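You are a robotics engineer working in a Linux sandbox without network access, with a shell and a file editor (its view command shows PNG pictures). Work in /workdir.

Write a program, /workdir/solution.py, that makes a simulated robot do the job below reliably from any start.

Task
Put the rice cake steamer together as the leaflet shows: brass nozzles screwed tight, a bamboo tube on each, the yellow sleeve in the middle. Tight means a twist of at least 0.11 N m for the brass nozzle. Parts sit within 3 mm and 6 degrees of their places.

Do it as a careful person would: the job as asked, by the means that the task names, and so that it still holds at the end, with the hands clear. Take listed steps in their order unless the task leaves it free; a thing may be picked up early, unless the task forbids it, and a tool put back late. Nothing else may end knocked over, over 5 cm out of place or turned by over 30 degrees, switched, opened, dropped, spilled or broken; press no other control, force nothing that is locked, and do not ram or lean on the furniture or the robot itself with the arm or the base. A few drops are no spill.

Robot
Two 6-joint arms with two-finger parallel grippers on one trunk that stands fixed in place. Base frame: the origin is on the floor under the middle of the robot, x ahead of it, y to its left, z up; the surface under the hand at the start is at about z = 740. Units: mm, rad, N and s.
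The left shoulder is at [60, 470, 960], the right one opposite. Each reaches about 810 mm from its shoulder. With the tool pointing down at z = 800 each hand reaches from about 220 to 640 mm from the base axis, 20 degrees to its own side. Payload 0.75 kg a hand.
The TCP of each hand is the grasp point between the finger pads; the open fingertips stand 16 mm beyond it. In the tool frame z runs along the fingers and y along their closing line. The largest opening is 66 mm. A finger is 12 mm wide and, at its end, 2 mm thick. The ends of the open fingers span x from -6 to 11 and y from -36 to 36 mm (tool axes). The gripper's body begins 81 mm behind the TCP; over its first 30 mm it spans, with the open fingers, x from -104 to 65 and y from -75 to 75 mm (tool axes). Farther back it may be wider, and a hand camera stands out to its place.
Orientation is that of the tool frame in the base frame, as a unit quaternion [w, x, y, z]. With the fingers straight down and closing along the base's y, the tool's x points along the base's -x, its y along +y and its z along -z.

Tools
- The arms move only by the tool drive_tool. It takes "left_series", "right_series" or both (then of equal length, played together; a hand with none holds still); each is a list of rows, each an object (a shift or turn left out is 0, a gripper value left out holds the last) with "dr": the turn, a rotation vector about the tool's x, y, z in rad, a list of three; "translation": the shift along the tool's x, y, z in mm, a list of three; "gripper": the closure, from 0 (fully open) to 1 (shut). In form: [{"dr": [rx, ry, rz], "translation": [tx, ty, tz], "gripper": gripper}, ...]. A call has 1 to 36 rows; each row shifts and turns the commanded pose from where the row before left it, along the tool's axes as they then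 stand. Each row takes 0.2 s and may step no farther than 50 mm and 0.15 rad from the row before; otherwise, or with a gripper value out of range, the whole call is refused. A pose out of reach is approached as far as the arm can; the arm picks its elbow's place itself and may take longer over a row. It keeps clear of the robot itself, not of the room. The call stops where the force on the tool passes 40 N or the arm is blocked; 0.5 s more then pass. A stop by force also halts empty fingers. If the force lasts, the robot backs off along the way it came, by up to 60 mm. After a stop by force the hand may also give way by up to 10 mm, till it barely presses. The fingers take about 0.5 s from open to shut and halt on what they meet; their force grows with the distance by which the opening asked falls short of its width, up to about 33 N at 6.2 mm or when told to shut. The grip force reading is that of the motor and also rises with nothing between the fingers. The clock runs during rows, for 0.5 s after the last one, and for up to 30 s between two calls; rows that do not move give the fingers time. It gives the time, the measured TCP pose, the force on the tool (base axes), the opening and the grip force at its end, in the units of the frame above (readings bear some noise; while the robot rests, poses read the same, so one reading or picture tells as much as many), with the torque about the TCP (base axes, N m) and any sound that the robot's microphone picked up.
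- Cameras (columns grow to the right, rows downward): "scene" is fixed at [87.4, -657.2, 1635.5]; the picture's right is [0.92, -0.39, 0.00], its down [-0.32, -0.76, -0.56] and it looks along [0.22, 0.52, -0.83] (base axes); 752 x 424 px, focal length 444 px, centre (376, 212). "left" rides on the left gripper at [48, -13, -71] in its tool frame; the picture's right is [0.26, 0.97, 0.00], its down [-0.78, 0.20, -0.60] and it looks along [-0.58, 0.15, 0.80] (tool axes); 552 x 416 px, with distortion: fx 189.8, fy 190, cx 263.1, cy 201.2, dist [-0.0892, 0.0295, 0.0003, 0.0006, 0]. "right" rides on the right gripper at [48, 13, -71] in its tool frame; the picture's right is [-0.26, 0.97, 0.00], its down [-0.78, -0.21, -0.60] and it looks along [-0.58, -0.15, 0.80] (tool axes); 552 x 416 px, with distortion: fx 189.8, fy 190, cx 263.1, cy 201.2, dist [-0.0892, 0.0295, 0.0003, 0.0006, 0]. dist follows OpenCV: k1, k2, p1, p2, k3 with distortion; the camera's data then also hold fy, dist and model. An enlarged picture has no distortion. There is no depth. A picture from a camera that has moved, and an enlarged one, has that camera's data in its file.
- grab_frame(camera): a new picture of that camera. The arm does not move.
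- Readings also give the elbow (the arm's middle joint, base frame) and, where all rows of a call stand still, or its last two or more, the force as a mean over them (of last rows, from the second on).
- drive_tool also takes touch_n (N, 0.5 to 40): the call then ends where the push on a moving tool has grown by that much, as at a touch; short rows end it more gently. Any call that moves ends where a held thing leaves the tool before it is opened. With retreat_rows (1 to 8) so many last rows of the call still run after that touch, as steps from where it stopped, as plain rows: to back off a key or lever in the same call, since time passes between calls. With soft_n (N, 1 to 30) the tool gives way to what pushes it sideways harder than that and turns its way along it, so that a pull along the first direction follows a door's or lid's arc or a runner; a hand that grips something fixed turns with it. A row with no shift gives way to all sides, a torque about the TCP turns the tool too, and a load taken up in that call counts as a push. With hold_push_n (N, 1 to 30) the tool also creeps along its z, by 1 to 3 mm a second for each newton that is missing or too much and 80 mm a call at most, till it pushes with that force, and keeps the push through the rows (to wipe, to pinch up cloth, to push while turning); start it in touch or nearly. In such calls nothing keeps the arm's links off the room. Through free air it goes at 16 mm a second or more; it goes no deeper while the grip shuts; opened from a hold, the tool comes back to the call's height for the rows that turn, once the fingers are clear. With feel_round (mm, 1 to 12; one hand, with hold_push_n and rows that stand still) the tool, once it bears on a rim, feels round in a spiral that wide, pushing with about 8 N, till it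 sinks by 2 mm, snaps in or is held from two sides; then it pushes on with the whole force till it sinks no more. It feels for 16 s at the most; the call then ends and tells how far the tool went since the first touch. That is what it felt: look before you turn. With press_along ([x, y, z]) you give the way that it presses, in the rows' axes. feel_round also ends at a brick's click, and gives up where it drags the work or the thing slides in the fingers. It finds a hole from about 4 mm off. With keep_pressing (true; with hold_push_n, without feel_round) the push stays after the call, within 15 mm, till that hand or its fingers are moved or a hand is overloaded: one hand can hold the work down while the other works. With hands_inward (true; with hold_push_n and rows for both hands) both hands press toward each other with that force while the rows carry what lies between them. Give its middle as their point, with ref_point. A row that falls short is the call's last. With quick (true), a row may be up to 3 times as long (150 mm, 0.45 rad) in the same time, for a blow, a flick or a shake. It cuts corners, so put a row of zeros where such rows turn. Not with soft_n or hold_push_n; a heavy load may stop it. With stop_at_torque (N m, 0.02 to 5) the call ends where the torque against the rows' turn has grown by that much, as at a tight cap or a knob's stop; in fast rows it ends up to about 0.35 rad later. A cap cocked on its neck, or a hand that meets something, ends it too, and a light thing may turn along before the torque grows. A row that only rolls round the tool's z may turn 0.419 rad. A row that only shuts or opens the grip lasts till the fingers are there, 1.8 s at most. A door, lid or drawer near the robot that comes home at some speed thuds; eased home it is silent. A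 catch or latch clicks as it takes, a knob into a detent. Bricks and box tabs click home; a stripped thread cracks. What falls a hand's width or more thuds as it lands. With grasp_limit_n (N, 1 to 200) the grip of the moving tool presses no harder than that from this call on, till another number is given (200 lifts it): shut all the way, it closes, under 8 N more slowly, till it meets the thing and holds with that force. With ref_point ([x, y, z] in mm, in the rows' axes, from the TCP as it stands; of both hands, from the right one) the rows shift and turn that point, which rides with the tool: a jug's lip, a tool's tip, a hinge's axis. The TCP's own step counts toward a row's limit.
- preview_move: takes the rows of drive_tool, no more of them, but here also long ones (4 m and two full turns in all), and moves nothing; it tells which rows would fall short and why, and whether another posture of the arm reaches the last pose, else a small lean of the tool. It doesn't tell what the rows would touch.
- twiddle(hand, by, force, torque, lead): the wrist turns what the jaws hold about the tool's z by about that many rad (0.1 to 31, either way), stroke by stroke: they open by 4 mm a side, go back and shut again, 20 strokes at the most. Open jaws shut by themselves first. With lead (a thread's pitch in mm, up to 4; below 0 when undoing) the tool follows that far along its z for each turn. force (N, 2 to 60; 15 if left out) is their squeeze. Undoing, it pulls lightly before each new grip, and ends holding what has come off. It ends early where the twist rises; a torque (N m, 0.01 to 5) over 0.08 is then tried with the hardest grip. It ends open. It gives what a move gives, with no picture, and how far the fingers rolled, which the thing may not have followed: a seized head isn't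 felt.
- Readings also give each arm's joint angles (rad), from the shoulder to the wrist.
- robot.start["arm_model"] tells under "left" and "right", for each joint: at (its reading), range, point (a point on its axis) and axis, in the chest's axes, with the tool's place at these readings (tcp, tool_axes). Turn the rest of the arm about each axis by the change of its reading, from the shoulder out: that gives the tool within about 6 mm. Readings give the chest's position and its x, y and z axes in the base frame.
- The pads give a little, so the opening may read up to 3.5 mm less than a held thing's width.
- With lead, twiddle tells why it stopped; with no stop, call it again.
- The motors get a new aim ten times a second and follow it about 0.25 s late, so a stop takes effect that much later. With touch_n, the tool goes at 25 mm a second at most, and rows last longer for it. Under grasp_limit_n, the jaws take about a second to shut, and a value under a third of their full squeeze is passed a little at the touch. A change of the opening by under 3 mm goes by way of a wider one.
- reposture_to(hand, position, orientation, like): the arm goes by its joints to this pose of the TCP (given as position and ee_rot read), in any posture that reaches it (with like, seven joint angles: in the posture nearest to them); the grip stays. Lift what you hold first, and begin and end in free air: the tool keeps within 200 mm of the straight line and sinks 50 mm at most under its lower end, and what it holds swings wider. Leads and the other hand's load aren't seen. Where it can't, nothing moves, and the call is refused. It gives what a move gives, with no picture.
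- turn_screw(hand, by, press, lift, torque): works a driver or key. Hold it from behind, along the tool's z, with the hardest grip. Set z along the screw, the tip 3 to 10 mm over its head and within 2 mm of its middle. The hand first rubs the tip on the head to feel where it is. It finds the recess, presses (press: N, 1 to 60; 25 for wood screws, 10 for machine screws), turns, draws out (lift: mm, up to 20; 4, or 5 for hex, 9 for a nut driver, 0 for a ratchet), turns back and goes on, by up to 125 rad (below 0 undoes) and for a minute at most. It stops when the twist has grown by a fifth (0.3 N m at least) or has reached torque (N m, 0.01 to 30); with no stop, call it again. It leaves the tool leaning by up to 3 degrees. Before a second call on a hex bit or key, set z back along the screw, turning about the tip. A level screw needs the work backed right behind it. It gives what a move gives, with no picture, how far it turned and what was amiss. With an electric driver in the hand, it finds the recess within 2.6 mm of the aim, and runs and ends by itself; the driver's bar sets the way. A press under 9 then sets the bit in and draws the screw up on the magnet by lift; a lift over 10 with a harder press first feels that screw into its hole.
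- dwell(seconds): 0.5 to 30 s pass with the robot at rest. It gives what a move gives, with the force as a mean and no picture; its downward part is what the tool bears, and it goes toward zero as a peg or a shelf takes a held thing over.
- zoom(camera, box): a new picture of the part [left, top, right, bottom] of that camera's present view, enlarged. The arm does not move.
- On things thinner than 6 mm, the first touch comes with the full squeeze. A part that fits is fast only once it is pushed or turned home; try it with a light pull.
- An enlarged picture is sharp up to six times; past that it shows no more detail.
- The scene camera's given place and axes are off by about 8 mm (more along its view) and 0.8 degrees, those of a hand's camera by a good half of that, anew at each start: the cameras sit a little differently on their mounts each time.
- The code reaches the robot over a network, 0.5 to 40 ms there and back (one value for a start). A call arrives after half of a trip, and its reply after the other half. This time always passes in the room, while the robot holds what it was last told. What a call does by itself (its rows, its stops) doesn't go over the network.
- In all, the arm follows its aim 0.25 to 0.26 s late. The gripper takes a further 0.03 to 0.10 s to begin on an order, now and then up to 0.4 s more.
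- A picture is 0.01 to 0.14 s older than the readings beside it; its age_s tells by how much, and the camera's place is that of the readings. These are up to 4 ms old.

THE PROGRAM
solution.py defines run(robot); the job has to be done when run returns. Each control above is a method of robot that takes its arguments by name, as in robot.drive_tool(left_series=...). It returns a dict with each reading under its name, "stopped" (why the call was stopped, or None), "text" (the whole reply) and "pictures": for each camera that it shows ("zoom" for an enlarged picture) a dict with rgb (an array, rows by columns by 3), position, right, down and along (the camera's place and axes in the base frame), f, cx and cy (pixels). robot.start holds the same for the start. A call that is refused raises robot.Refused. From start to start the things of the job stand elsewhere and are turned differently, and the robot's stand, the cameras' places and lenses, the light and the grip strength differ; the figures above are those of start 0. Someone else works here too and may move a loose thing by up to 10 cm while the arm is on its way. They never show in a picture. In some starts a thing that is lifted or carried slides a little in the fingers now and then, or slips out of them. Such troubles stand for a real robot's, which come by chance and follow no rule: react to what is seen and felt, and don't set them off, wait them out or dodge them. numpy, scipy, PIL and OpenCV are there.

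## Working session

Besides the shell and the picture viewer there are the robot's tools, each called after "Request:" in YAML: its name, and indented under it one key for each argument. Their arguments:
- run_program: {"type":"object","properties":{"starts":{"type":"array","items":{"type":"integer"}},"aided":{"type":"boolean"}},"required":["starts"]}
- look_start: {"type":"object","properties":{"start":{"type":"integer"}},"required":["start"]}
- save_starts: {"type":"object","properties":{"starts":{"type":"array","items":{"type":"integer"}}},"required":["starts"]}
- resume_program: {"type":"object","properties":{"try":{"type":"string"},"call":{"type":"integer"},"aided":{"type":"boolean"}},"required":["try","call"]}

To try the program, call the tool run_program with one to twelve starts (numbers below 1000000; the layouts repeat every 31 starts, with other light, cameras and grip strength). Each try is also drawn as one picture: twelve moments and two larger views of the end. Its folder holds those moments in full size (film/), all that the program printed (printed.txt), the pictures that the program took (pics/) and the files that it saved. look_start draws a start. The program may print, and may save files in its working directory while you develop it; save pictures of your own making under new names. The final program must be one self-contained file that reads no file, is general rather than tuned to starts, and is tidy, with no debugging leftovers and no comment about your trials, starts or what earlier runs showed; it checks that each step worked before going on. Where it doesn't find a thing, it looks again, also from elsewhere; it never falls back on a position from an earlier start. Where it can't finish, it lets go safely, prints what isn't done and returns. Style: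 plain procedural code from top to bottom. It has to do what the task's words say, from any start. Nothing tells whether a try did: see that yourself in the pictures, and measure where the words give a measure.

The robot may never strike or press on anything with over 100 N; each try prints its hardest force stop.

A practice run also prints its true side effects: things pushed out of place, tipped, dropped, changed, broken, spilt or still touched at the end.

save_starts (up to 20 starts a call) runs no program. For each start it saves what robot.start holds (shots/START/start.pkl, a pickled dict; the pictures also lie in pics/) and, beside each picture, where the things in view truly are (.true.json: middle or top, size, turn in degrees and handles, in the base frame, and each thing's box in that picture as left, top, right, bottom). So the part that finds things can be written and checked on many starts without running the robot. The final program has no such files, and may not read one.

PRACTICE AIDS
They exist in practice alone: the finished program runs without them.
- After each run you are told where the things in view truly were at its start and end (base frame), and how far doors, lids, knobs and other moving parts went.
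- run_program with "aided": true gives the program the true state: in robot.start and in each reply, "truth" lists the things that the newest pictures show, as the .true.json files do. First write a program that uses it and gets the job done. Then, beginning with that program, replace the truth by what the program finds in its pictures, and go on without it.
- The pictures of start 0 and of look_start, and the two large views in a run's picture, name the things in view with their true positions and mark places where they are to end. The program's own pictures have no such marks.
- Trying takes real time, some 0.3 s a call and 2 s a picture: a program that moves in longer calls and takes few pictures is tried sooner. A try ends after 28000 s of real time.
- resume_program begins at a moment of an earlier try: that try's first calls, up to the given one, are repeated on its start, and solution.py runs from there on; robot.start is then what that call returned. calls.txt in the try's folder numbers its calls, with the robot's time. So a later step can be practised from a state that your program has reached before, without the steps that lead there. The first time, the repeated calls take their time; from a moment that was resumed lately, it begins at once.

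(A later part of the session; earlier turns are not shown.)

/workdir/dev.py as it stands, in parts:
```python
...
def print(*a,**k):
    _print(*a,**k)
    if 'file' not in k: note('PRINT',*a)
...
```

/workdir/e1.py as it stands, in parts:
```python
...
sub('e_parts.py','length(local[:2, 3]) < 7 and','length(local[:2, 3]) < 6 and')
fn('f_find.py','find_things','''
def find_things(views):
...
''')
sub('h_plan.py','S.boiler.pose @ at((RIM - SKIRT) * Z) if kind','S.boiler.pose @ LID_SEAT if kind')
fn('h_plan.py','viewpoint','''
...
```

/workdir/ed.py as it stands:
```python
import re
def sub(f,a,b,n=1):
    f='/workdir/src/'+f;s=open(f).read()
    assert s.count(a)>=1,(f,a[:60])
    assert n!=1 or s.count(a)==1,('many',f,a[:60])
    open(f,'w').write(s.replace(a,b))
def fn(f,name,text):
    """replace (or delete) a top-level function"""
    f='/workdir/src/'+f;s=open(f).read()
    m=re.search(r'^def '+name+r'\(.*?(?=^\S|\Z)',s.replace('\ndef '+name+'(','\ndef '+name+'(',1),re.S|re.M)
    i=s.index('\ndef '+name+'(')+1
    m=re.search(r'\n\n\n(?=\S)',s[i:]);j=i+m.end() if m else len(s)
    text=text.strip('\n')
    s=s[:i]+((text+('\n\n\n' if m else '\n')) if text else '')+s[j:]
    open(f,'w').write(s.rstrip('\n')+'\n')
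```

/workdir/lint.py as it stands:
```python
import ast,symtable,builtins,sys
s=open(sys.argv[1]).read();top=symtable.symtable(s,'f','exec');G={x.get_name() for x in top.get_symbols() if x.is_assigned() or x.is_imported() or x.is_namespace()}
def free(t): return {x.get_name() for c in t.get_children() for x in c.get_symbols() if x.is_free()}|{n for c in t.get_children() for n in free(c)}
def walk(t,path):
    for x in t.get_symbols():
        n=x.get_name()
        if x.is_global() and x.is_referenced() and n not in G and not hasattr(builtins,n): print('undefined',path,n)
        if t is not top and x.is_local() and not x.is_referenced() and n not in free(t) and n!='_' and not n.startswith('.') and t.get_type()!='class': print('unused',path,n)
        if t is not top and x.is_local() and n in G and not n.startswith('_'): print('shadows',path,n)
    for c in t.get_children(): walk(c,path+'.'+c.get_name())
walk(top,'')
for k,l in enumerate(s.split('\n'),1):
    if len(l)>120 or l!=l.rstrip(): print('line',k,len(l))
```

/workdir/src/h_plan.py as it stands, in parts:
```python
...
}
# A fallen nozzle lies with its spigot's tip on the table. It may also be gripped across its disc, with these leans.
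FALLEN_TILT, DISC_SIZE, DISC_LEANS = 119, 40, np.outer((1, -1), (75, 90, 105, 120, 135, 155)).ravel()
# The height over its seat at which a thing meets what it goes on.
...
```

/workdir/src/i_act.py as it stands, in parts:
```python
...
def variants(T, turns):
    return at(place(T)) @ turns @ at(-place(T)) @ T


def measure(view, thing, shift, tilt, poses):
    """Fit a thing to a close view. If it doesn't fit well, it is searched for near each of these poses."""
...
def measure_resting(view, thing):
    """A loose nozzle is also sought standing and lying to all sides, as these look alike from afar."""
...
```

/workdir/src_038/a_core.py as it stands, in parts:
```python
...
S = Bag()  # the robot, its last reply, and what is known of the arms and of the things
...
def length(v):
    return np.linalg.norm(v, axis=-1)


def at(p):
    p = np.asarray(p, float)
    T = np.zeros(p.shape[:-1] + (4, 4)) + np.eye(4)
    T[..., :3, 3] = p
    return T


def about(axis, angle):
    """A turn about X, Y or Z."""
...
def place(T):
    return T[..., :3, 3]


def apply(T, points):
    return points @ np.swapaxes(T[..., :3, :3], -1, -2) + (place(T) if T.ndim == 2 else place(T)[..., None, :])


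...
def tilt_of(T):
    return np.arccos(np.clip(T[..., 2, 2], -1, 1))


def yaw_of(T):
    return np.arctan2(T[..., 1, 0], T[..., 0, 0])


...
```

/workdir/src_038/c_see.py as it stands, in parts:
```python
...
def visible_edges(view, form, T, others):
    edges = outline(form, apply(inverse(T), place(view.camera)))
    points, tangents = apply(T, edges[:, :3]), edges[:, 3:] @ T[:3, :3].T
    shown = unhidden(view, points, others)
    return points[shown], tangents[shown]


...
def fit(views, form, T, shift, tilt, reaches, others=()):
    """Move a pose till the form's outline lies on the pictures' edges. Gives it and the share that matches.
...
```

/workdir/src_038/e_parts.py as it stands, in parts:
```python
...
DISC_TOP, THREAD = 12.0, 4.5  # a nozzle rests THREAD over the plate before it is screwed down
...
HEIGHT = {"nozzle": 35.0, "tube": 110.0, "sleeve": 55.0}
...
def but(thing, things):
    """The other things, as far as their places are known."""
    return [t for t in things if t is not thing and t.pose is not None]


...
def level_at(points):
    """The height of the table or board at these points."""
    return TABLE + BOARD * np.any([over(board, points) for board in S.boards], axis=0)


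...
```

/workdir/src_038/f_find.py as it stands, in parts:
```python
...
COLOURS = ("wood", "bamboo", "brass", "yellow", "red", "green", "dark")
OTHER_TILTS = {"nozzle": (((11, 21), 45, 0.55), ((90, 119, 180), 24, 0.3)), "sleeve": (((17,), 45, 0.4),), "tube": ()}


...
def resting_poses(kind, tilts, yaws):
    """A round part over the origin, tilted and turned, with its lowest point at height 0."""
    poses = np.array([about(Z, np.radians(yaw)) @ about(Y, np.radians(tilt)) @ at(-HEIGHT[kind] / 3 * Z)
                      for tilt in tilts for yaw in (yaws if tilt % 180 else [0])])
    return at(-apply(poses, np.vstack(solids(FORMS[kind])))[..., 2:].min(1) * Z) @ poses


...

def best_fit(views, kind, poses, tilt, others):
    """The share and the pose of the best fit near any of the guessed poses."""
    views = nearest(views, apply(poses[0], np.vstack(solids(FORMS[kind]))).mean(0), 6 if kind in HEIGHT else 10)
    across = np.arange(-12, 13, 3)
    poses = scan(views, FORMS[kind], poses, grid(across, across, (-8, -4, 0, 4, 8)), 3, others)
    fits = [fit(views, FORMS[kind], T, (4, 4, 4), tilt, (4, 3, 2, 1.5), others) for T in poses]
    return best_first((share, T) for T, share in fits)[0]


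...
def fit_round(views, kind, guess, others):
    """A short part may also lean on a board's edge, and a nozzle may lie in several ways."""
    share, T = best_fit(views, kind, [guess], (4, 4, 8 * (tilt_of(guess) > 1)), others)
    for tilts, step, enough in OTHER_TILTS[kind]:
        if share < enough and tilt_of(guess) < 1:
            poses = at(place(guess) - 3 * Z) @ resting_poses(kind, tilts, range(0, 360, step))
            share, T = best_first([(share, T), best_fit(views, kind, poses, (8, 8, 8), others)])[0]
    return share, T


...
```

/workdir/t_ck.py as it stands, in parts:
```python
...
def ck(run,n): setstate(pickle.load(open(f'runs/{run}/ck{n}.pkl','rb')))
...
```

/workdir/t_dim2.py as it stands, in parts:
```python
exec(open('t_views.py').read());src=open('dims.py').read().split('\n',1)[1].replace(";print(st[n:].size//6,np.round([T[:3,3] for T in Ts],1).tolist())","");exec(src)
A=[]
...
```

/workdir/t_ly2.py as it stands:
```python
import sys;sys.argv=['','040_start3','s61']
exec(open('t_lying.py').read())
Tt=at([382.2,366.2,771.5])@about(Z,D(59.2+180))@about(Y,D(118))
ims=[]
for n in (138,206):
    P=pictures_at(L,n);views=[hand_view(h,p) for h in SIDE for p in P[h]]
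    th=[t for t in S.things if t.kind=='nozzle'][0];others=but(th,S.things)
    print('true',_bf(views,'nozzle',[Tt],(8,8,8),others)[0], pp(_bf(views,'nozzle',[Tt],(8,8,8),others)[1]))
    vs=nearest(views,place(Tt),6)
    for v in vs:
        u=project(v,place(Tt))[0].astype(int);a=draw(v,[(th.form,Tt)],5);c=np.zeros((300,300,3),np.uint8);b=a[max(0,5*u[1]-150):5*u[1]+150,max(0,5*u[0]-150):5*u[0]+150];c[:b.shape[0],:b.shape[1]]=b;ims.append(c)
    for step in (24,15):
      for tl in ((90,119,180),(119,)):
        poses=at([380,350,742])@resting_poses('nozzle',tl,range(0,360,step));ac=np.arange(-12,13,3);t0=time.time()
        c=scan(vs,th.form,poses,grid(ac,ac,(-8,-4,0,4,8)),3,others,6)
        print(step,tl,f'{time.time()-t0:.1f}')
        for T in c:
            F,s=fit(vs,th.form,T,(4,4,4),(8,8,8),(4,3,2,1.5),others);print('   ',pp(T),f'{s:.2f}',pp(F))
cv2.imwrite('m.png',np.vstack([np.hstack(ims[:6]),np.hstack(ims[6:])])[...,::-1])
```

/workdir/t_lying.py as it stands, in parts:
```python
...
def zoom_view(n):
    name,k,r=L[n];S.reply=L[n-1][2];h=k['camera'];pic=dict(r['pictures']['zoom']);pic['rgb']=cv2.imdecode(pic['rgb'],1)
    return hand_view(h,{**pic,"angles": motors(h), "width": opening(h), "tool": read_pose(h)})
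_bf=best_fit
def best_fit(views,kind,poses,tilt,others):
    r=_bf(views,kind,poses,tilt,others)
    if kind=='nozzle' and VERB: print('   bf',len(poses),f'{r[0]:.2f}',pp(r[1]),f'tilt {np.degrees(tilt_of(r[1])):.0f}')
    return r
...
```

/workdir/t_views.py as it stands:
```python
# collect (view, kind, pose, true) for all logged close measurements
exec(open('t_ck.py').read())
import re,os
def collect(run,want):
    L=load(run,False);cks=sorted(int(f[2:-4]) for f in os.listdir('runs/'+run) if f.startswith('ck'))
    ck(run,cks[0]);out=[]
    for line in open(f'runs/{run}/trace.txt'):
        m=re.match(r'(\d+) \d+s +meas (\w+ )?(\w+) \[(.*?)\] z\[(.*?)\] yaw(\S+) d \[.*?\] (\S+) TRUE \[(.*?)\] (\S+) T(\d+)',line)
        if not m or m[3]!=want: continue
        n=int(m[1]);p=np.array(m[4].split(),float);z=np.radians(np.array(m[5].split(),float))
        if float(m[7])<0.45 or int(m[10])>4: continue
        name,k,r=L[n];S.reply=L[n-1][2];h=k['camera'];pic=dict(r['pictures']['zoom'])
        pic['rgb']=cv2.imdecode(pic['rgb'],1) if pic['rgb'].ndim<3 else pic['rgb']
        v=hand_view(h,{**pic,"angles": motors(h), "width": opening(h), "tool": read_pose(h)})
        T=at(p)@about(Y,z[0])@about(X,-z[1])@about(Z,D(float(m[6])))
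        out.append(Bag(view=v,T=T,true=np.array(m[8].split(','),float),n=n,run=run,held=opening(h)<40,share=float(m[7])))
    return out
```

View /workdir/m.png

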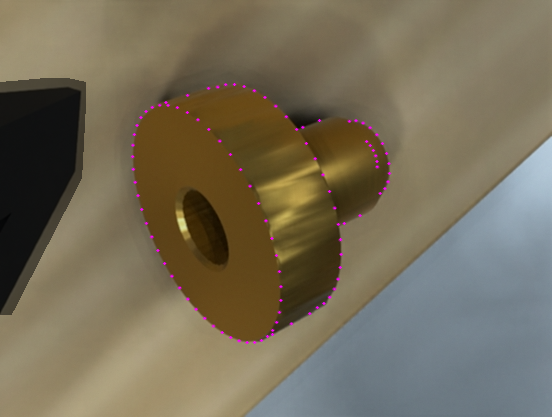

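```bash
cd /workdir && python - <<'E'
from ed import *
f='f_find.py'
sub(f,'''OTHER_TILTS = {"nozzle": (((11, 21), 45, 0.55), ((90, 119, 180), 24, 0.3)), "sleeve": (((17,), 45, 0.4),), "tube": ()}
''','''FALLEN_TILT = 119  # in degrees; a fallen nozzle lies with its spigot's tip on the table
# How else a part may rest: its tilts, the step of its turn, the fit below which they are tried, and how many of them.
OTHER_TILTS = {"nozzle": [((11, 21), 45, 0.55, 2), ((90, FALLEN_TILT, 180), 24, 0.3, 20)],
               "sleeve": [((17,), 45, 0.4, 2)], "tube": []}
''')
sub(f,'def best_fit(views, kind, poses, tilt, others):','def best_fit(views, kind, poses, tilt, others, count=2):')
sub(f,'(-8, -4, 0, 4, 8)), 3, others)','(-8, -4, 0, 4, 8)), 3, others, count)')
sub(f,'for tilts, step, enough in OTHER_TILTS[kind]:','for tilts, step, enough, count in OTHER_TILTS[kind]:')
sub(f,'poses, (8, 8, 8), others)])[0]','poses, (8, 8, 8), others, count)])[0]')
sub('h_plan.py','''# A fallen nozzle lies with its spigot's tip on the table. It may also be gripped across its disc, with these leans.
FALLEN_TILT, DISC_SIZE, DISC_LEANS = 119, 40,''','''# A fallen nozzle may also be gripped across its disc, with these leans.
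DISC_SIZE, DISC_LEANS = 40,''')
E
sed -i 's/def best_fit(views,kind,poses,tilt,others):/def best_fit(views,kind,poses,tilt,others,count=2):/; s/r=_bf(views,kind,poses,tilt,others)/r=_bf(views,kind,poses,tilt,others,count)/' t_lying.py
time python t_lying.py 040_start3 s61 s138 y143 s206 z143; cat pr.sh pf.sh; cat t_rand.py
```

```text
s61 ['[359.9 353.4 750. ] z[0. 0.] yaw-0.0', '[316.1 -97.2 740. ] z[0. 0.] yaw0.0', '[330.2  24.2 740. ] z[0. 0.] yaw-0.0']
   bf 1 0.13 [371.8 344.3 745. ] z[-0.5  0.5] yaw0.0 tilt 1
   bf 1 0.59 [316.2 -97.3 737.4] z[-0.4  0.1] yaw0.0 tilt 0
   bf 1 0.60 [330.   24.1 738.2] z[-0.1 -0.1] yaw-0.0 tilt 0
   bf 1 0.20 [380.9 348.7 743.8] z[-0.2  2.1] yaw0.0 tilt 2
   bf 16 0.19 [382.9 352.2 740.3] z[-7.6  7.9] yaw135.0 tilt 11
   bf 31 0.40 [384.5 364.5 770.5] z[-27.4 -42.8] yaw60.1 tilt 117
s138 ['[384.5 364.5 773.1] z[-27.4 -42.8] yaw60.1', '[316.1 -97.3 740. ] z[0. 0.] yaw0.0', '[329.9  24.1 740. ] z[0. 0.] yaw-0.0']
y143 [382.3 366.2 771.6] z[-26.8 -43.1] yaw60.5 117.61657113027813 0.7969575388738989 0.03044295310974121
   bf 1 0.41 [384.1 364.1 769.5] z[-27.8 -43.4] yaw60.2 tilt 116
   bf 1 0.56 [315.8 -97.2 738. ] z[0.1 0. ] yaw0.0 tilt 0
   bf 1 0.51 [330.2  24.3 738.3] z[-0.6 -1.1] yaw-0.0 tilt 1
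s206 ['[384.1 364.1 773.1] z[-27.8 -43.4] yaw60.2', '[315.9 -97.2 740. ] z[0. 0.] yaw0.0', '[330.1  23.9 740. ] z[0. 0.] yaw-0.0']
z143 [382.4 366.2 771.8] z[-26.8 -43.2] yaw60.5 117.44700284348198 0.7976622481316679 0.030457496643066406
export OMP_NUM_THREADS=1 OPENBLAS_NUM_THREADS=1 OPENCV_FOR_THREADS_NUM=1
(timeout 560 python t_rand.py $1 > a.txt 2>&1 & timeout 560 python t_rand.py $2 > b.txt 2>&1; wait); cat a.txt b.txt | sed -E 's/ [LR]:[nts][0-9]+\([0-9.]+\)(drop[0-9]+)?//g; s/\[ +/[/g; s/ +/ /g; s/ [LR]:([nts])[0-9]+>\[[-0-9 ]+\]\([0-9.]+\)/ \1>/g'
export OMP_NUM_THREADS=1 OPENBLAS_NUM_THREADS=1 OPENCV_FOR_THREADS_NUM=1
(timeout 500 python t_fall.py $1 > a.txt 2>&1 & timeout 500 python t_fall.py $2 > b.txt 2>&1; wait); cat a.txt b.txt > ab.txt; echo $(grep -c FAIL ab.txt) of $(wc -l < ab.txt); grep "FAIL\|Error\|HIT" ab.txt | sed -E 's/ [LR]:[nts][0-9]+\([0-9.]+\)(drop[0-9]+)?//g; s/\[ +/[/g; s/ +/ /g; s/ [LR]:([nts])[0-9]+>\[[-0-9 ]+\]\([0-9.]+\)/ \1>/g' | cut -c1-200
import sys;_a=sys.argv;sys.argv=['x'];exec(open('t_plan.py').read());sys.argv=_a
from shapely_free import apart
def hull(t,T=None): return cv2.convexHull(apply(t.pose if T is None else T,np.vstack(solids(t.form)))[:,:2].astype(np.float32))[:,0]
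def scatter(seed):
    r=np.random.default_rng(seed);world(int(r.choice([s for s in range(25) if s not in(16,20)])))
    front=S.table[:,0,0].min();mid=np.mean([b.pose[1,3] for b in S.boards])
    placed=[]
    for t in S.things:
        for k in range(3000):
            if k or t is S.lid or r.random()<.3:
                wide=(150 if t is S.boiler else 260 if t is S.lid else 480)
                p=np.array([r.uniform(front+20,600),mid+r.uniform(-wide,wide),0])
                yaw=r.uniform(0,6.28) if r.random()<.4 else np.pi/2+r.normal()*.15
                p[2]=level_at(p);t.pose=at(p)@about(Z,yaw)
            h=hull(t)
            if h[:,0].min()<front-2 or h[:,0].max()>690: continue
            if t is S.boiler and any(apart(h,hull(b))<5 for b in S.boards): continue
            if t is S.lid and apart(h,hull(S.boards[1]))<5: continue
            if all(apart(h,hull(o))>15 for o in placed): break
        placed.append(t)
_drag=drag
def drag(way,goal):
    A=S.boiler.pose;B=goal@inverse(way.thing.pose)@A
    for o in loose_parts()+[S.lid]*(not S.lid_on)+S.boards:
        d=min(apart(hull(S.boiler,T) if o not in S.boards else apply(T,loop(115,55,8,0)[:,:3])[:,:2],hull(o)) for T in slide_path(A,B))
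        if d<2: out.append(f'HIT {o}')
    _drag(way,goal);out[-1]+=way.thing.kind[0]
    if S.lid_on: join_lid_and_boiler(way.thing.pose)
for s in sys.argv[1:]:
    if s[0]=='L': world(int(s[1:]))
    else: scatter(int(s))
    print(s,'B',place(S.boiler.pose)[:2].astype(int),int(np.degrees(yaw_of(S.boiler.pose))%180),'L',place(S.lid.pose)[:2].astype(int),int(np.degrees(yaw_of(S.lid.pose))%180),play(),f'far{out_of_reach(S.boiler.pose):.0f}',flush=True)
real	0m31.391s
user	0m31.822s
sys	0m0.798s
```

```bash
cd /workdir && cat src/*.py > cand.py && python lint.py cand.py | grep -v "^unused\|^shadows"; awk 'length>120' cand.py; time sh pr.sh "L0 L1 L2 L3 L4 L5 L6 L7 L8 L9 L10" "L11 L12 L13 L14 L15 L17 L18 L19 L21 L22 L23 L24"
```

```text
L0 B [482 -120] 88 L [468 167] 89 8s R:drag0x-0>[384 -84]y170(0.0)b L:l20(1.3) far-30
L1 B [476 26] 172 L [504 327] 87 10s L:drag12x-2>[376 20]y80(0.6)b L:l0(0.3) t> s> far-22
L2 B [451 20] 148 L [485 368] 93 7s L:drag12x-2>[384 20]y90(0.6)b L:l0(0.4) far-17
L3 B [439 24] 86 L [505 319] 89 8s L:drag0x-0>[423 36]y90(0.0)b L:l0(0.3) far-4
L4 B [567 34] 1 L [547 293] 96 10s s> t> L:drag24x38>[424 -36]y100(2.4)b L:l10(1.0) far-6
L5 B [568 14] 92 L [516 410] 90 20s t> n> L:drag24x-38>[400 28]y100(3.3)b L:l0(0.4) far-14
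L6 B [436 77] 95 L [383 534] 175 7s L:drag0x0>[384 36]y90(0.0)b L:l0(0.4) s> far-29
L7 B [594 137] 89 L [517 443] 96 12s L:drag0x-35>[448 155]y90(2.0)b L:l0(0.2) far-26
L8 B [504 -15] 95 L [494 313] 99 15s t> R:drag24x3>[391 -20]y120(1.2)b L:l10(1.0) far-13
L9 B [571 13] 82 L [525 339] 89 23s s> s> n> R:drag35x40>[384 20]y90(3.7)b L:l0(0.3) far-17
L10 B [441 -40] 94 L [432 296] 80 6s L:l20(1.5) far7
L11 B [506 -101] 24 L [530 192] 76 7s t> R:drag12x-2>[368 -51]y80(0.6)b L:l0(0.7) far-17
L12 B [499 -30] 87 L [459 266] 89 12s n> R:drag12x2>[400 -28]y90(1.1)b L:l0(0.9) far-14
L13 B [513 -132] 169 L [536 211] 79 11s t> n> R:drag0x-0>[368 -43]y90(0.5)b L:l0(0.7) far-32
L14 B [540 125] 90 L [532 459] 92 19s n> L:drag0x-0>[400 84]y50(0.0)b L:l0(0.2) s> far-43
L15 B [505 -13] 176 L [517 223] 74 9s n> R:drag24x-3>[400 -28]y120(1.2)b L:l10(0.9) far-14
L17 B [474 -125] 90 L [443 169] 91 7s R:drag0x-0>[408 -108]y90(0.0)b L:l30(1.9) far-17
L18 B [551 -36] 92 L [536 266] 90 12s s> t> R:drag24x3>[408 -28]y80(1.9)b L:l0(0.6) far-9
L19 B [468 8] 91 L [520 424] 85 25s L:drag12x-2>[400 28]y90(0.6)b L:l0(0.4) s> far-14
L21 B [517 -4] 0 L [519 390] 82 15s s> t> R:drag12x37>[400 12]y50(2.0)b L:l0(0.3) far-2
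L22 B [490 -75] 90 L [471 219] 90 14s t> R:drag0x-0>[408 -52]y90(0.0)b L:l10(1.0) far-2
L23 B [475 -69] 94 L [504 287] 103 10s t> R:drag0x-0>[392 -28]y90(0.0)b L:l0(0.6) far-19
L24 B [559 25] 99 L [395 163] 87 19s L:l0>[510 325](0.1) s> n> L:drag24x-38>[408 28]y100(2.4)b L:l0(0.3) far-9
real	2m41.408s
user	4m41.154s
sys	0m3.314s
```

```bash
cd /workdir && cat > t_noz.py <<'E'
exec(open('t_views.py').read())
runs=[r for r in sorted(os.listdir('runs')) if r[:3] in('028','029','030','031') and os.path.exists(f'runs/{r}/log.pkl') and os.path.exists(f'runs/{r}/trace.txt')]
rng=np.random.default_rng(0);res=[]
for run in runs[:12]:
    try: C=collect(run,'nozzle')
    except Exception as e: print(run,repr(e)[:80]);continue
    cks=sorted(int(f[2:-4]) for f in os.listdir('runs/'+run) if f.startswith('ck'))
    for c in C:
        if c.T[2,3]>756 or c.held: continue
        ck(run,max(k for k in cks if k<c.n))
        t=min([t for t in S.things if t.kind=='nozzle'],key=lambda t:length(place(t.pose)-place(c.T)));t.stud=None;row=[]
        for d in (0,8,60):
            a=rng.uniform(0,6.28);t.pose=at([c.T[0,3]+d*np.cos(a),c.T[1,3]+d*np.sin(a),level_at(place(c.T))])
            try: measure_resting(c.view,t);row.append(f'{length(place(t.pose)-place(c.T)):.1f}/{np.degrees(tilt_of(t.pose)):.0f}/{np.degrees(yaw_of(t.pose)):.0f}')
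            except Trouble: row.append('none')
        print(run,c.n,c.share,*row)
E
sed -i 's/ck(run,cks\[0\])/ck(run,cks[min(1,len(cks)-1)])/' t_views.py; time timeout 300 python t_noz.py
```

```text
030_start35 193 0.84 0.1/0/0 0.1/0/0 none
030_start40 116 0.87 0.0/0/-0 0.0/0/-0 none
030_start40 135 0.86 0.1/0/0 0.1/0/0 none
030_start40 204 0.86 0.1/0/-0 0.1/0/-0 none
030_start40 356 0.87 0.1/0/-0 0.1/0/-0 none
030_start40 488 0.88 0.1/0/0 0.1/0/0 56.8/119/90
031_start33 316 0.83 0.0/0/0 0.0/0/0 none
031_start33 457 0.86 0.1/0/-0 0.1/0/-0 none
031_start33 596 0.87 0.1/0/-0 0.1/0/-0 none
031_start35 242 0.84 0.1/0/0 0.1/0/0 none
031_start38 168 0.9 0.0/0/-0 0.0/0/-0 none
031_start38 309 0.88 0.0/0/-0 0.0/0/-0 none
031_start38 446 0.88 0.0/0/0 0.0/0/0 none
031_start40 188 0.88 0.1/0/-0 0.1/0/-0 none
031_start40 209 0.79 0.0/0/0 0.0/0/0 59.0/119/135
031_start40 330 0.87 0.1/0/-0 0.0/0/-0 none
031_start40 467 0.89 0.0/0/-0 0.0/0/-0 none
031_start40 595 0.91 0.0/0/-0 0.0/0/-0 67.2/119/-90
031_start64 170 0.85 0.0/0/0 0.0/0/0 none
031_start64 303 0.87 0.1/0/-0 0.1/0/-0 none
031_start64 440 0.87 0.0/0/0 0.0/0/0 none
031_start67 92 0.84 0.0/0/0 0.0/0/0 none
031_start67 111 0.85 0.1/0/0 0.1/0/0 none
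031_start67 289 0.91 0.0/0/0 0.0/0/0 none
031_start67 431 0.86 0.0/0/0 0.1/0/0 75.5/119/180
real	0m16.124s
user	0m15.115s
sys	0m0.396s
```

```bash
cd /workdir && python - <<'E'
s=open('t_noz.py').read()
s=s.replace("for d in (0,8,60):","for d in (22,30,38,45,60,60):")
s=s.replace("""{np.degrees(yaw_of(t.pose)):.0f}')""","""{fit([c.view],t.form,t.pose,(1,1,1),(0,0,1),(.6,),but(t,S.things))[1]:.2f}/{len(visible_edges(c.view,t.form,t.pose,but(t,S.things))[0])}')""")
open('t_noz2.py','w').write(s)
E
time timeout 300 python t_noz2.py
```

```text
030_start35 193 0.84 0.1/0/0.83/139 none none none none none
030_start40 116 0.87 none none none none none none
030_start40 135 0.86 1.9/0/0.82/146 none 58.3/119/0.62/55 none none none
030_start40 204 0.86 none none none 58.2/119/0.68/53 none none
030_start40 356 0.87 none none 59.0/119/0.52/63 60.5/119/0.54/57 none none
030_start40 488 0.88 none none none 57.8/119/0.51/66 71.2/119/0.49/50 none
031_start33 316 0.83 none none none none none none
031_start33 457 0.86 none none 57.6/119/0.53/53 none none none
031_start33 596 0.87 none none none none none none
031_start35 242 0.84 1.4/0/0.83/139 none none none none none
031_start38 168 0.9 none none none 62.6/119/0.79/52 none none
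031_start38 309 0.88 none none 58.2/119/0.66/62 none none none
031_start38 446 0.88 none none 61.1/119/0.50/64 59.9/119/0.65/62 59.5/119/0.43/57 none
031_start40 188 0.88 none none none none none none
031_start40 209 0.79 none none none none none none
031_start40 330 0.87 13.6/119/0.45/75 59.6/119/0.65/57 61.4/119/0.70/52 58.4/119/0.58/59 60.5/119/0.58/60 60.6/119/0.58/60
031_start40 467 0.89 none none none none 67.0/119/0.75/51 none
031_start40 595 0.91 none none 57.9/119/0.48/55 59.3/119/0.55/57 59.1/119/0.56/53 none
031_start64 170 0.85 none none 58.2/119/0.42/74 none none none
031_start64 303 0.87 none none none 57.9/119/0.46/60 none none
031_start64 440 0.87 none none none 60.0/119/0.59/54 none none
031_start67 92 0.84 none none 57.8/119/0.44/62 none none none
031_start67 111 0.85 none none none none none none
031_start67 289 0.91 none none none none none none
031_start67 431 0.86 none none none none 78.1/119/0.69/41 none
real	0m31.225s
user	0m30.695s
sys	0m0.539s
```

```bash
cd /workdir && cmp solution.py final_038.py && echo same; sed -n 1,62p src/i_act.py
```

```text
same


# ---------------------------------------------------------------- looking, picking and putting

CLOSE_REACHES, GOOD_FIT = (5, 3, 2, 1.2, 0.8, 0.6), 0.42
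LET_GO_BELOW = {"lid": 4.5, "nozzle": 2.5, "tube": 12, "sleeve": 12}  # heights from which a part finds its seat


def look(hand, things):
    """An enlarged view of these things."""
    blank = S.arm[hand].blank
    points = apply(inverse(camera_of(hand, motors(hand))), np.vstack([corners(t) for t in things]))
    size = np.array(blank.usable.shape[::-1], float)
    pixels = project(blank, points)[0].clip(0, size)
    half = size / 2 * np.clip(((np.ptp(pixels, axis=0) + 40) / size).max(), 0.2, 1)
    centre = np.clip((pixels.min(0) + pixels.max(0)) / 2, half, size - half)
    return hand_view(hand, snapshot(hand, np.r_[centre - half, centre + half]))


def variants(T, turns):
    return at(place(T)) @ turns @ at(-place(T)) @ T


def measure(view, thing, shift, tilt, poses):
    """Fit a thing to a close view. If it doesn't fit well, it is searched for near each of these poses."""
    others = but(thing, S.things)
    T, share = fit([view], thing.form, thing.pose, shift, tilt, CLOSE_REACHES, others)
    if share < 0.6:
        across = np.arange(-14, 15, 2)
        for heights in ([0], (-10, -5, 5, 10)):
            for guess in scan([view], thing.form, poses, grid(across, across, heights), 2, others):
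                other, better = fit([view], thing.form, guess, shift, tilt, CLOSE_REACHES[1:], others)
                T, share = (other, better) if better > share + 0.04 else (T, share)
    if share < GOOD_FIT:
        raise Trouble(f"the {thing} isn't seen where it should be")
    thing.pose = T
    if thing is S.lid:
        follow_lid()


def measure_resting(view, thing):
    """A loose nozzle is also sought standing and lying to all sides, as these look alike from afar."""
    flat, lying = thing.kind not in HEIGHT, tilt_of(thing.pose) > 1
    level = tilt_of(thing.pose) < 0.02 and thing.stud is None and thing is not S.lid
    turns = (0, -4, 4, -8, 8) if flat else (0, -12, 12, -24, 24, -36, 36) if lying else (0,)
    poses, spin = variants(thing.pose, about(Z, np.radians(turns))), 3 * (flat or lying)
    if thing.kind == "nozzle" and thing.stud is None:
        x, y, _ = centre = apply(thing.pose, HEIGHT["nozzle"] / 3 * Z)
        otherwise = resting_poses("nozzle", [FALLEN_TILT] + [0] * (not level), range(0, 360, 15))
        poses, spin = np.vstack([poses, at([x, y, level_at(centre)]) @ otherwise]), 3
    height, rock = (1.5, 0) if level else (2, 2)
    measure(view, thing, (4, 4, height), (rock, rock, spin), poses)


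def measure_held(hand, view):
    """The thing may have slid or swung between the pads."""
    S.held.pose = tool(hand) @ S.hold
    swings = np.array([frame(turn(angle * tool(hand)[:3, 1]), 0 * Z) for angle in np.radians(np.arange(-20, 21, 5))])
    measure(view, S.held, (3, 3, 3), (4, 4, 3 * (S.held is S.lid)), variants(S.held.pose, swings))
    S.hold = inverse(tool(hand)) @ S.held.pose
```

```bash
cd /workdir && python - <<'E'
from ed import *
f='i_act.py'
fn(f,'variants','''def variants(T, turns, height=0.0):
    """A pose, turned in several ways about a point of its axis."""
    pivot = apply(T, height * Z)
    return at(pivot) @ turns @ at(-pivot) @ T
''')
fn(f,'measure_resting','''def measure_resting(view, thing):
    flat, lying = thing.kind not in HEIGHT, tilt_of(thing.pose) > 1
    level = tilt_of(thing.pose) < 0.02 and thing.stud is None and thing is not S.lid
    if lying and thing.kind == "nozzle":  # from afar it hardly shows which way it lies
        poses = variants(thing.pose, about(Z, np.radians(range(0, 360, 15))), DISC_TOP)
    else:
        turns = (0, -4, 4, -8, 8) if flat else (0, -12, 12, -24, 24, -36, 36) if lying else (0,)
        poses = variants(thing.pose, about(Z, np.radians(turns)))
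    height, rock = (1.5, 0) if level else (2, 2)
    measure(view, thing, (4, 4, height), (rock, rock, 3 * (flat or lying)), poses)
''')
E
cat src/*.py > cand.py && python lint.py cand.py | grep -v "^unused\|^shadows"; awk 'length>120' cand.py
cat >> t_ly2.py <<'E'
E
cat > t_ly3.py <<'E'
import sys;sys.argv=['','040_start3','s61']
exec(open('t_lying.py').read())
v=zoom_view(143);t=[t for t in S.things if t.kind=='nozzle'][0];r=np.random.default_rng(1)
for yaw in range(0,360,40):
    t.pose=at([377+r.uniform(-8,8),357+r.uniform(-8,8),750])@resting_poses('nozzle',[119],[yaw])[0]
    try: measure_resting(v,t);print(yaw,pp(t.pose))
    except Trouble as e: print(yaw,e)
E
(python t_ly3.py > a.txt 2>&1 & timeout 200 python t_noz2.py > b.txt 2>&1; wait); cat a.txt; grep -c "/119/" b.txt; head -3 b.txt
```

```text
s61 ['[359.9 353.4 750. ] z[0. 0.] yaw-0.0', '[316.1 -97.2 740. ] z[0. 0.] yaw0.0', '[330.2  24.2 740. ] z[0. 0.] yaw-0.0']
0 [382.2 366.2 771.5] z[-26.6 -43.1] yaw59.2
40 [382.3 366.2 771.4] z[-26.8 -43. ] yaw56.4
80 [382.3 366.1 771.4] z[-27.3 -42.6] yaw53.5
120 [382.2 366.2 771.5] z[-26.6 -43.1] yaw59.2
160 [382.3 366.2 771.4] z[-26.8 -43. ] yaw56.4
200 [382.2 366.2 771.6] z[-26.3 -43.3] yaw62.1
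240 [382.2 366.3 771.4] z[-26.5 -43.2] yaw59.3
280 [382.3 366.2 771.4] z[-26.8 -43. ] yaw56.4
320 [382.2 366.2 771.6] z[-26.3 -43.3] yaw62.1
0
030_start35 193 0.84 0.1/0/0.83/139 none none none none none
030_start40 116 0.87 1.5/0/0.49/144 none none none none none
030_start40 135 0.86 1.9/0/0.82/146 none none none none none
```

```bash
cd /workdir && cat t_fall.py; cat runs/039_start37/printed.txt | head -30
```

```text
import sys,os;_b=sys.argv;sys.argv=['x'];exec(open('t_rand.py').read())
exec(os.environ.get('X',''))
def base(s):
    f=f'/tmp/base{s}.pkl'
    world(s)
    if not os.path.exists(f):
        global out;out=[];lone_picks.cache_clear()
        while not S.lid_on: next_step()[1]()
        pickle.dump([t.pose for t in S.things],open(f+str(os.getpid()),'wb'));os.rename(f+str(os.getpid()),f)
    for t,T in zip(S.things,pickle.load(open(f,'rb'))): t.pose=T
    S.lid_on=S.checked=True
def fall(seed):
    r=np.random.default_rng(seed);s=int(r.choice([0,3,5,6,8,11,14,22]));base(s);kind=os.environ.get('K','nozzle')
    for k in HEIGHT:
        P=[t for t in S.things if t.kind==k]
        for t in P[:3 if k!=kind else r.integers(0,3)]: t.stud=stud_for(t);t.tight=True
        if k==kind: break
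    follow_lid();n=P[2];front=S.table[:,0,0].min()
    while 1:
        p=place(S.boiler.pose)+[r.uniform(-140,140),r.uniform(-200,260),0];p[2]=level_at(p)
        n.pose=at(p)@resting_poses(kind,[119 if kind=='nozzle' else 90],[r.uniform(0,360)])[0];h=hull(n)
        lv=level_at(np.c_[h,h[:,0]])
        if h[:,0].min()>front-10 and np.ptp(lv)==0 and all(apart(h,hull(o))>0 for o in but(n,S.things)) and headroom(height_map([],[2]),n.pose[None],thing_cloud(n)).min()>-25: return s,n
for seed in map(int,_b[1:]):
    s,n=fall(seed);out=[];t0=time.time();lone_picks.cache_clear()
    head=f"{seed} L{s} B{place(S.boiler.pose)[:2].astype(int)} N{middle(n)[:2].astype(int)} yaw{np.degrees(np.arctan2(n.pose[1,2],n.pose[0,2])):.0f} gap{apart(hull(n),hull(S.boiler)):.0f}"
    try:
        for k in range(10):
            if n.stud is not None: break
            st=next_step();st[1]()
            if st[0].startswith('screw'): next_step()[1]()
        else: out.append('FAIL LOOP')
    except Trouble as e: out.append('FAIL '+str(e))
    print(head,f'{time.time()-t0:.0f}s',' '.join(out),flush=True)
While putting the nozzles on: the left arm stopped in row 10 (left hand): the held thing left the tool; the commanded pose is now the measured one.
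While putting the nozzles on: no hand gets at the brass nozzle.
While putting the nozzles on: no hand gets at the brass nozzle.
While putting the nozzles on: no hand gets at the brass nozzle.
While putting the nozzles on: no hand gets at the brass nozzle.
While putting the nozzles on: no hand gets at the brass nozzle.
While putting the nozzles on: no hand gets at the brass nozzle.
While putting the nozzles on: no hand gets at the brass nozzle.
While looking over the table: the right hand has no clear way.
While lifting the hand: the right hand has no clear way.
While looking over the table: the right hand has no clear way.
While lifting the hand: the right hand has no clear way.
While looking over the table: the right hand has no clear way.
While lifting the hand: the right hand has no clear way.
While looking over the table: the right hand has no clear way.
While lifting the hand: the right hand has no clear way.
While looking over the table: the right hand has no clear way.
While lifting the hand: the right hand has no clear way.
While looking over the table: the right hand has no clear way.
While lifting the hand: the right hand has no clear way.
While looking over the table: the right hand has no clear way.
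While lifting the hand: the right hand has no clear way.
While lifting the hand: the right hand has no clear way.
Not done: a red sleeve isn't on, a green sleeve isn't on, a yellow sleeve isn't on, a bamboo tube isn't on, a bamboo tube isn't on, a bamboo tube isn't on, a brass nozzle isn't on.
```

```bash
cd /workdir && cat src/*.py > solution.py && cp solution.py final_041.py && rm -rf src_041 && cp -r src src_041 && python -c "import solution"; df -h /workdir | tail -1
```

```text
/dev/vda        252G  6.0G   76G   8% /
```

Request:
run_program:
  starts: [37,100,101,102]

```text
start 37: the program ran to its end; ended at 1075 s after 848 calls; force stops 0; side effects: none; picture: runs/041_start37/film.png
truly, at the start (base frame, mm): steamer boiler middle [436.0, 77.0, 772.0], turned -85.0 degrees; steamer lid middle [383.0, 535.0, 761.0], turned 175.0 degrees; bamboo tube middle [535.0, -234.0, 795.0], turned -93.0 degrees; red rattan sleeve middle [492.0, -121.0, 777.0], turned -45.0 degrees; bamboo tube middle [273.0, -15.0, 795.0], turned 36.0 degrees; yellow rattan sleeve middle [576.0, -90.0, 767.0], turned 174.0 degrees; bamboo tube middle [452.0, -335.0, 795.0], turned -138.0 degrees; green rattan sleeve middle [395.0, -359.0, 767.0], turned -158.0 degrees; brass nozzle middle [301.0, 286.0, 767.0], turned -105.0 degrees; brass nozzle middle [275.0, 409.0, 757.0], turned -169.0 degrees; brass nozzle middle [288.0, 106.0, 757.0], turned 85.0 degrees; tube board middle [410.0, -205.0, 756.0], turned -90.0 degrees; nozzle board middle [420.0, 385.0, 756.0], turned -93.0 degrees
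truly, at the end (base frame, mm): steamer boiler middle [382.0, 34.0, 772.0], turned -91.0 degrees; steamer lid middle [381.0, 34.0, 811.0], turned 89.0 degrees; bamboo tube middle [382.0, 34.0, 875.0], turned -38.0 degrees; red rattan sleeve middle [382.0, 103.0, 848.0], turned -104.0 degrees; bamboo tube middle [382.0, 104.0, 875.0], turned 45.0 degrees; yellow rattan sleeve middle [381.0, 33.0, 848.0], turned -167.0 degrees; bamboo tube middle [380.0, -36.0, 875.0], turned 83.0 degrees; green rattan sleeve middle [380.0, -37.0, 848.0], turned -163.0 degrees; brass nozzle middle [381.0, 34.0, 826.0], turned -125.0 degrees; brass nozzle middle [382.0, 104.0, 826.0], turned 98.0 degrees; brass nozzle middle [380.0, -36.0, 826.0], turned 55.0 degrees; nozzle board middle [420.0, 385.0, 756.0], turned -93.0 degrees; red tea towel middle [452.0, -696.0, 762.0]; tube board middle [409.0, -205.0, 756.0], turned -90.0 degrees
While putting the tubes on: the brass nozzle isn't seen where it should be.
The steamer is put together.

start 100: the program ran to its end; ended at 949 s after 784 calls; force stops 0; side effects: none; picture: runs/041_start100/film.png
truly, at the start (base frame, mm): steamer boiler middle [594.0, 137.0, 772.0], turned -91.0 degrees; steamer lid middle [517.0, 443.0, 764.0], turned -84.0 degrees; bamboo tube middle [313.0, -108.0, 795.0], turned -149.0 degrees; red rattan sleeve middle [418.0, -12.0, 767.0], turned -121.0 degrees; bamboo tube middle [377.0, -123.0, 805.0], turned -10.0 degrees; yellow rattan sleeve middle [352.0, 161.0, 767.0], turned 69.0 degrees; bamboo tube middle [510.0, -323.0, 795.0], turned -148.0 degrees; green rattan sleeve middle [421.0, -202.0, 777.0], turned -116.0 degrees; brass nozzle middle [342.0, 541.0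, 767.0], turned 129.0 degrees; brass nozzle middle [329.0, 247.0, 757.0], turned -171.0 degrees; brass nozzle middle [393.0, 456.0, 767.0], turned 131.0 degrees; tube board middle [444.0, -141.0, 756.0], turned -89.0 degrees; nozzle board middle [478.0, 439.0, 756.0], turned -84.0 degrees
truly, at the end (base frame, mm): steamer boiler middle [447.0, 159.0, 772.0], turned -89.0 degrees; steamer lid middle [446.0, 159.0, 811.0], turned -89.0 degrees; bamboo tube middle [445.0, 230.0, 875.0], turned -99.0 degrees; red rattan sleeve middle [444.0, 230.0, 848.0], turned -102.0 degrees; bamboo tube middle [447.0, 159.0, 875.0], turned 38.0 degrees; yellow rattan sleeve middle [447.0, 160.0, 848.0], turned 59.0 degrees; bamboo tube middle [447.0, 90.0, 875.0], turned -9.0 degrees; green rattan sleeve middle [447.0, 91.0, 848.0], turned 4.0 degrees; brass nozzle middle [445.0, 229.0, 826.0], turned 132.0 degrees; brass nozzle middle [447.0, 89.0, 826.0], turned -171.0 degrees; brass nozzle middle [446.0, 159.0, 826.0], turned 92.0 degrees; nozzle board middle [478.0, 439.0, 756.0], turned -84.0 degrees; red tea towel middle [502.0, -646.0, 762.0]
The steamer is put together.

start 101: the program ran to its end; ended at 1122 s after 840 calls; force stops 0; side effects: none; picture: runs/041_start101/film.png
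truly, at the start (base frame, mm): steamer boiler middle [504.0, -15.0, 772.0], turned -85.0 degrees; steamer lid middle [494.0, 313.0, 764.0], turned -81.0 degrees; bamboo tube middle [396.0, 28.0, 795.0], turned 25.0 degrees; red rattan sleeve middle [552.0, -231.0, 767.0], turned 141.0 degrees; bamboo tube middle [304.0, -342.0, 805.0], turned 53.0 degrees; yellow rattan sleeve middle [384.0, -383.0, 777.0], turned 135.0 degrees; bamboo tube middle [339.0, -505.0, 754.0], turned -180.0 degrees; green rattan sleeve middle [347.0, -143.0, 767.0], turned 45.0 degrees; brass nozzle middle [348.0, 259.0, 767.0], turned 105.0 degrees; brass nozzle middle [374.0, 166.0, 767.0], turned 42.0 degrees; brass nozzle middle [312.0, 318.0, 763.0], turned 179.0 degrees; tube board middle [397.0, -324.0, 756.0], turned -89.0 degrees; nozzle board middle [455.0, 307.0, 756.0], turned -81.0 degrees
truly, at the end (base frame, mm): steamer boiler middle [380.0, -19.0, 772.0], turned -58.0 degrees; steamer lid middle [380.0, -19.0, 811.0], turned -58.0 degrees; bamboo tube middle [343.0, 40.0, 875.0], turned 43.0 degrees; red rattan sleeve middle [342.0, 41.0, 848.0], turned -179.0 degrees; bamboo tube middle [379.0, -19.0, 875.0], turned 44.0 degrees; yellow rattan sleeve middle [379.0, -20.0, 848.0], turned -155.0 degrees; bamboo tube middle [417.0, -79.0, 875.0], turned -13.0 degrees; green rattan sleeve middle [416.0, -79.0, 848.0], turned 104.0 degrees; brass nozzle middle [380.0, -19.0, 826.0], turned 88.0 degrees; brass nozzle middle [417.0, -78.0, 826.0], turned 133.0 degrees; brass nozzle middle [343.0, 41.0, 826.0], turned 175.0 degrees; tube board middle [397.0, -324.0, 756.0], turned -89.0 degrees; nozzle board middle [455.0, 307.0, 756.0], turned -81.0 degrees
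While putting the nozzles on: the brass nozzle isn't seen where it should be.
The steamer is put together.

start 102: the program ran to its end; ended at 1073 s after 835 calls; force stops 0; side effects: none; picture: runs/041_start102/film.png
truly, at the start (base frame, mm): steamer boiler middle [571.0, 13.0, 772.0], turned -98.0 degrees; steamer lid middle [525.0, 338.0, 764.0], turned -91.0 degrees; bamboo tube middle [401.0, -326.0, 805.0], turned -19.0 degrees; red rattan sleeve middle [601.0, -278.0, 767.0], turned -54.0 degrees; bamboo tube middle [413.0, -158.0, 805.0], turned -169.0 degrees; yellow rattan sleeve middle [333.0, -103.0, 759.0], turned -151.0 degrees; bamboo tube middle [461.0, -242.0, 805.0], turned -4.0 degrees; green rattan sleeve middle [424.0, -99.0, 767.0], turned 77.0 degrees; brass nozzle middle [323.0, 376.0, 757.0], turned 81.0 degrees; brass nozzle middle [416.0, 157.0, 757.0], turned -32.0 degrees; brass nozzle middle [337.0, 228.0, 757.0], turned -5.0 degrees; nozzle board middle [485.0, 339.0, 756.0], turned -91.0 degrees; tube board middle [460.0, -255.0, 756.0], turned -90.0 degrees
truly, at the end (base frame, mm): steamer boiler middle [379.0, 24.0, 772.0], turned -89.0 degrees; steamer lid middle [379.0, 24.0, 811.0], turned -90.0 degrees; bamboo tube middle [380.0, -47.0, 875.0], turned 36.0 degrees; red rattan sleeve middle [379.0, 95.0, 848.0], turned -37.0 degrees; bamboo tube middle [378.0, 94.0, 875.0], turned -79.0 degrees; yellow rattan sleeve middle [380.0, 23.0, 848.0], turned 63.0 degrees; bamboo tube middle [379.0, 23.0, 875.0], turned 56.0 degrees; green rattan sleeve middle [380.0, -47.0, 848.0], turned 168.0 degrees; brass nozzle middle [378.0, 94.0, 826.0], turned 51.0 degrees; brass nozzle middle [379.0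, -46.0, 826.0], turned -71.0 degrees; brass nozzle middle [379.0, 24.0, 826.0], turned -16.0 degrees; nozzle board middle [485.0, 339.0, 756.0], turned -91.0 degrees; tube board middle [460.0, -255.0, 756.0], turned -90.0 degrees
The steamer is put together.
```

View /workdir/runs/041_start37/film.png

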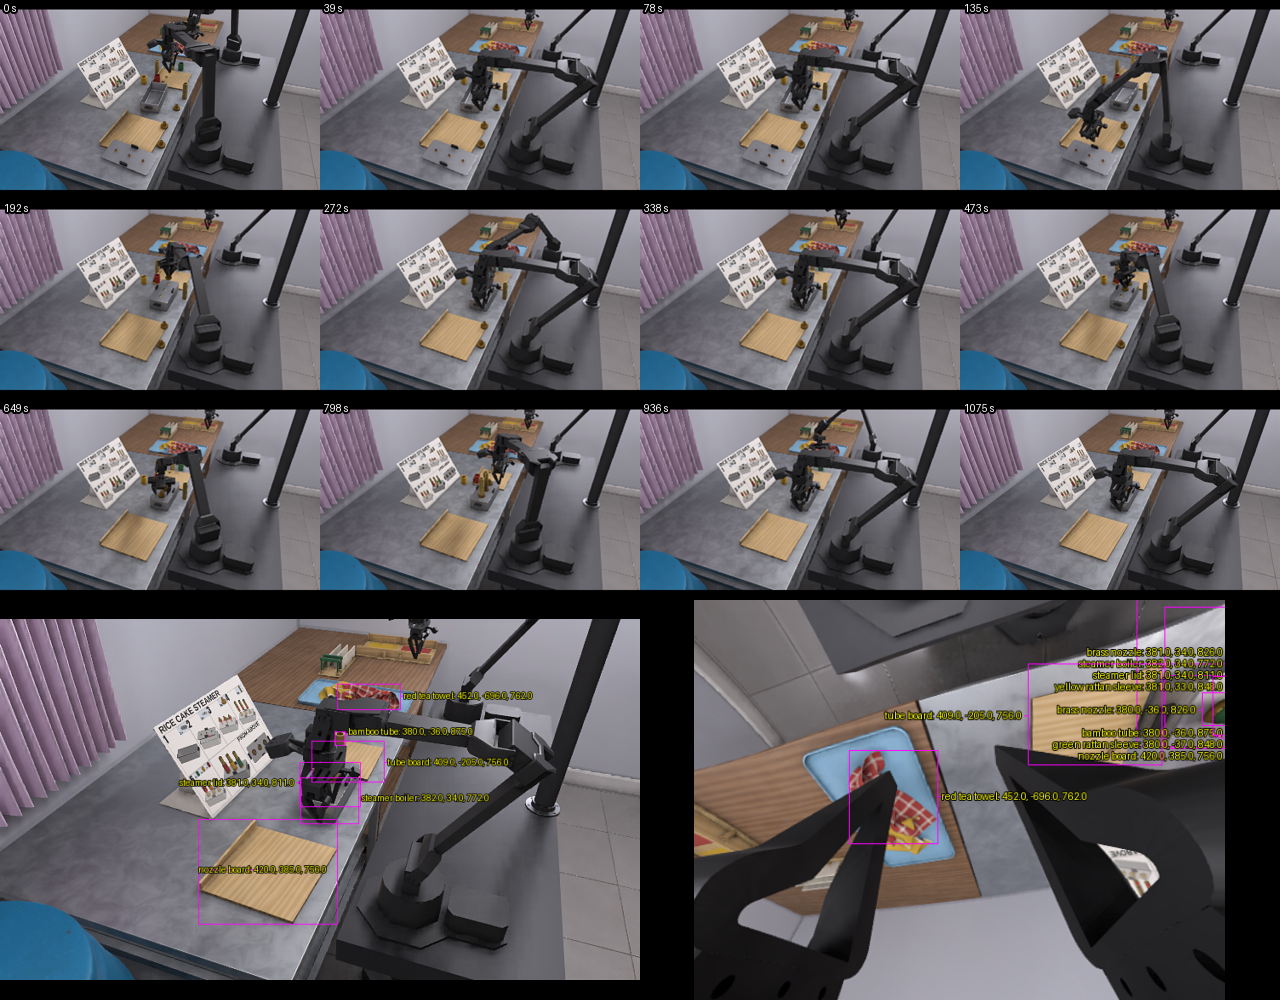

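```bash
cd /workdir; ls runs/041_start37/pics | grep zoom | grep png | head -60 | tr '\n' ' '; grep -n "grab_frame" runs/041_start37/calls.txt | sed -n '19,23p'
```

```text
079_zoom.png 099_zoom.png 104_zoom.png 115_zoom.png 120_zoom.png 141_zoom.png 148_zoom.png 157_zoom.png 168_zoom.png 176_zoom.png 200_zoom.png 220_zoom.png 244_zoom.png 270_zoom.png 285_zoom.png 294_zoom.png 306_zoom.png 322_zoom.png 328_zoom.png 351_zoom.png 374_zoom.png 397_zoom.png 420_zoom.png 439_zoom.png 447_zoom.png 456_zoom.png 467_zoom.png 473_zoom.png 495_zoom.png 517_zoom.png 540_zoom.png 566_zoom.png 591_zoom.png 597_zoom.png 611_zoom.png 630_zoom.png 638_zoom.png 647_zoom.png 668_zoom.png 674_zoom.png 683_zoom.png 760_zoom.png 767_zoom.png 776_zoom.png 779_zoom.png 794_zoom.png 801_zoom.png 810_zoom.png 828_zoom.png 834_zoom.png 845_zoom.png 863_zoom.png 869_zoom.png 878_zoom.png 897_zoom.png 902_zoom.png 58:58 73.6 s grab_frame
61:61 77.8 s grab_frame
647:647 799.2 s grab_frame
650:650 802.4 s grab_frame
654:654 806.7 s grab_frame
```

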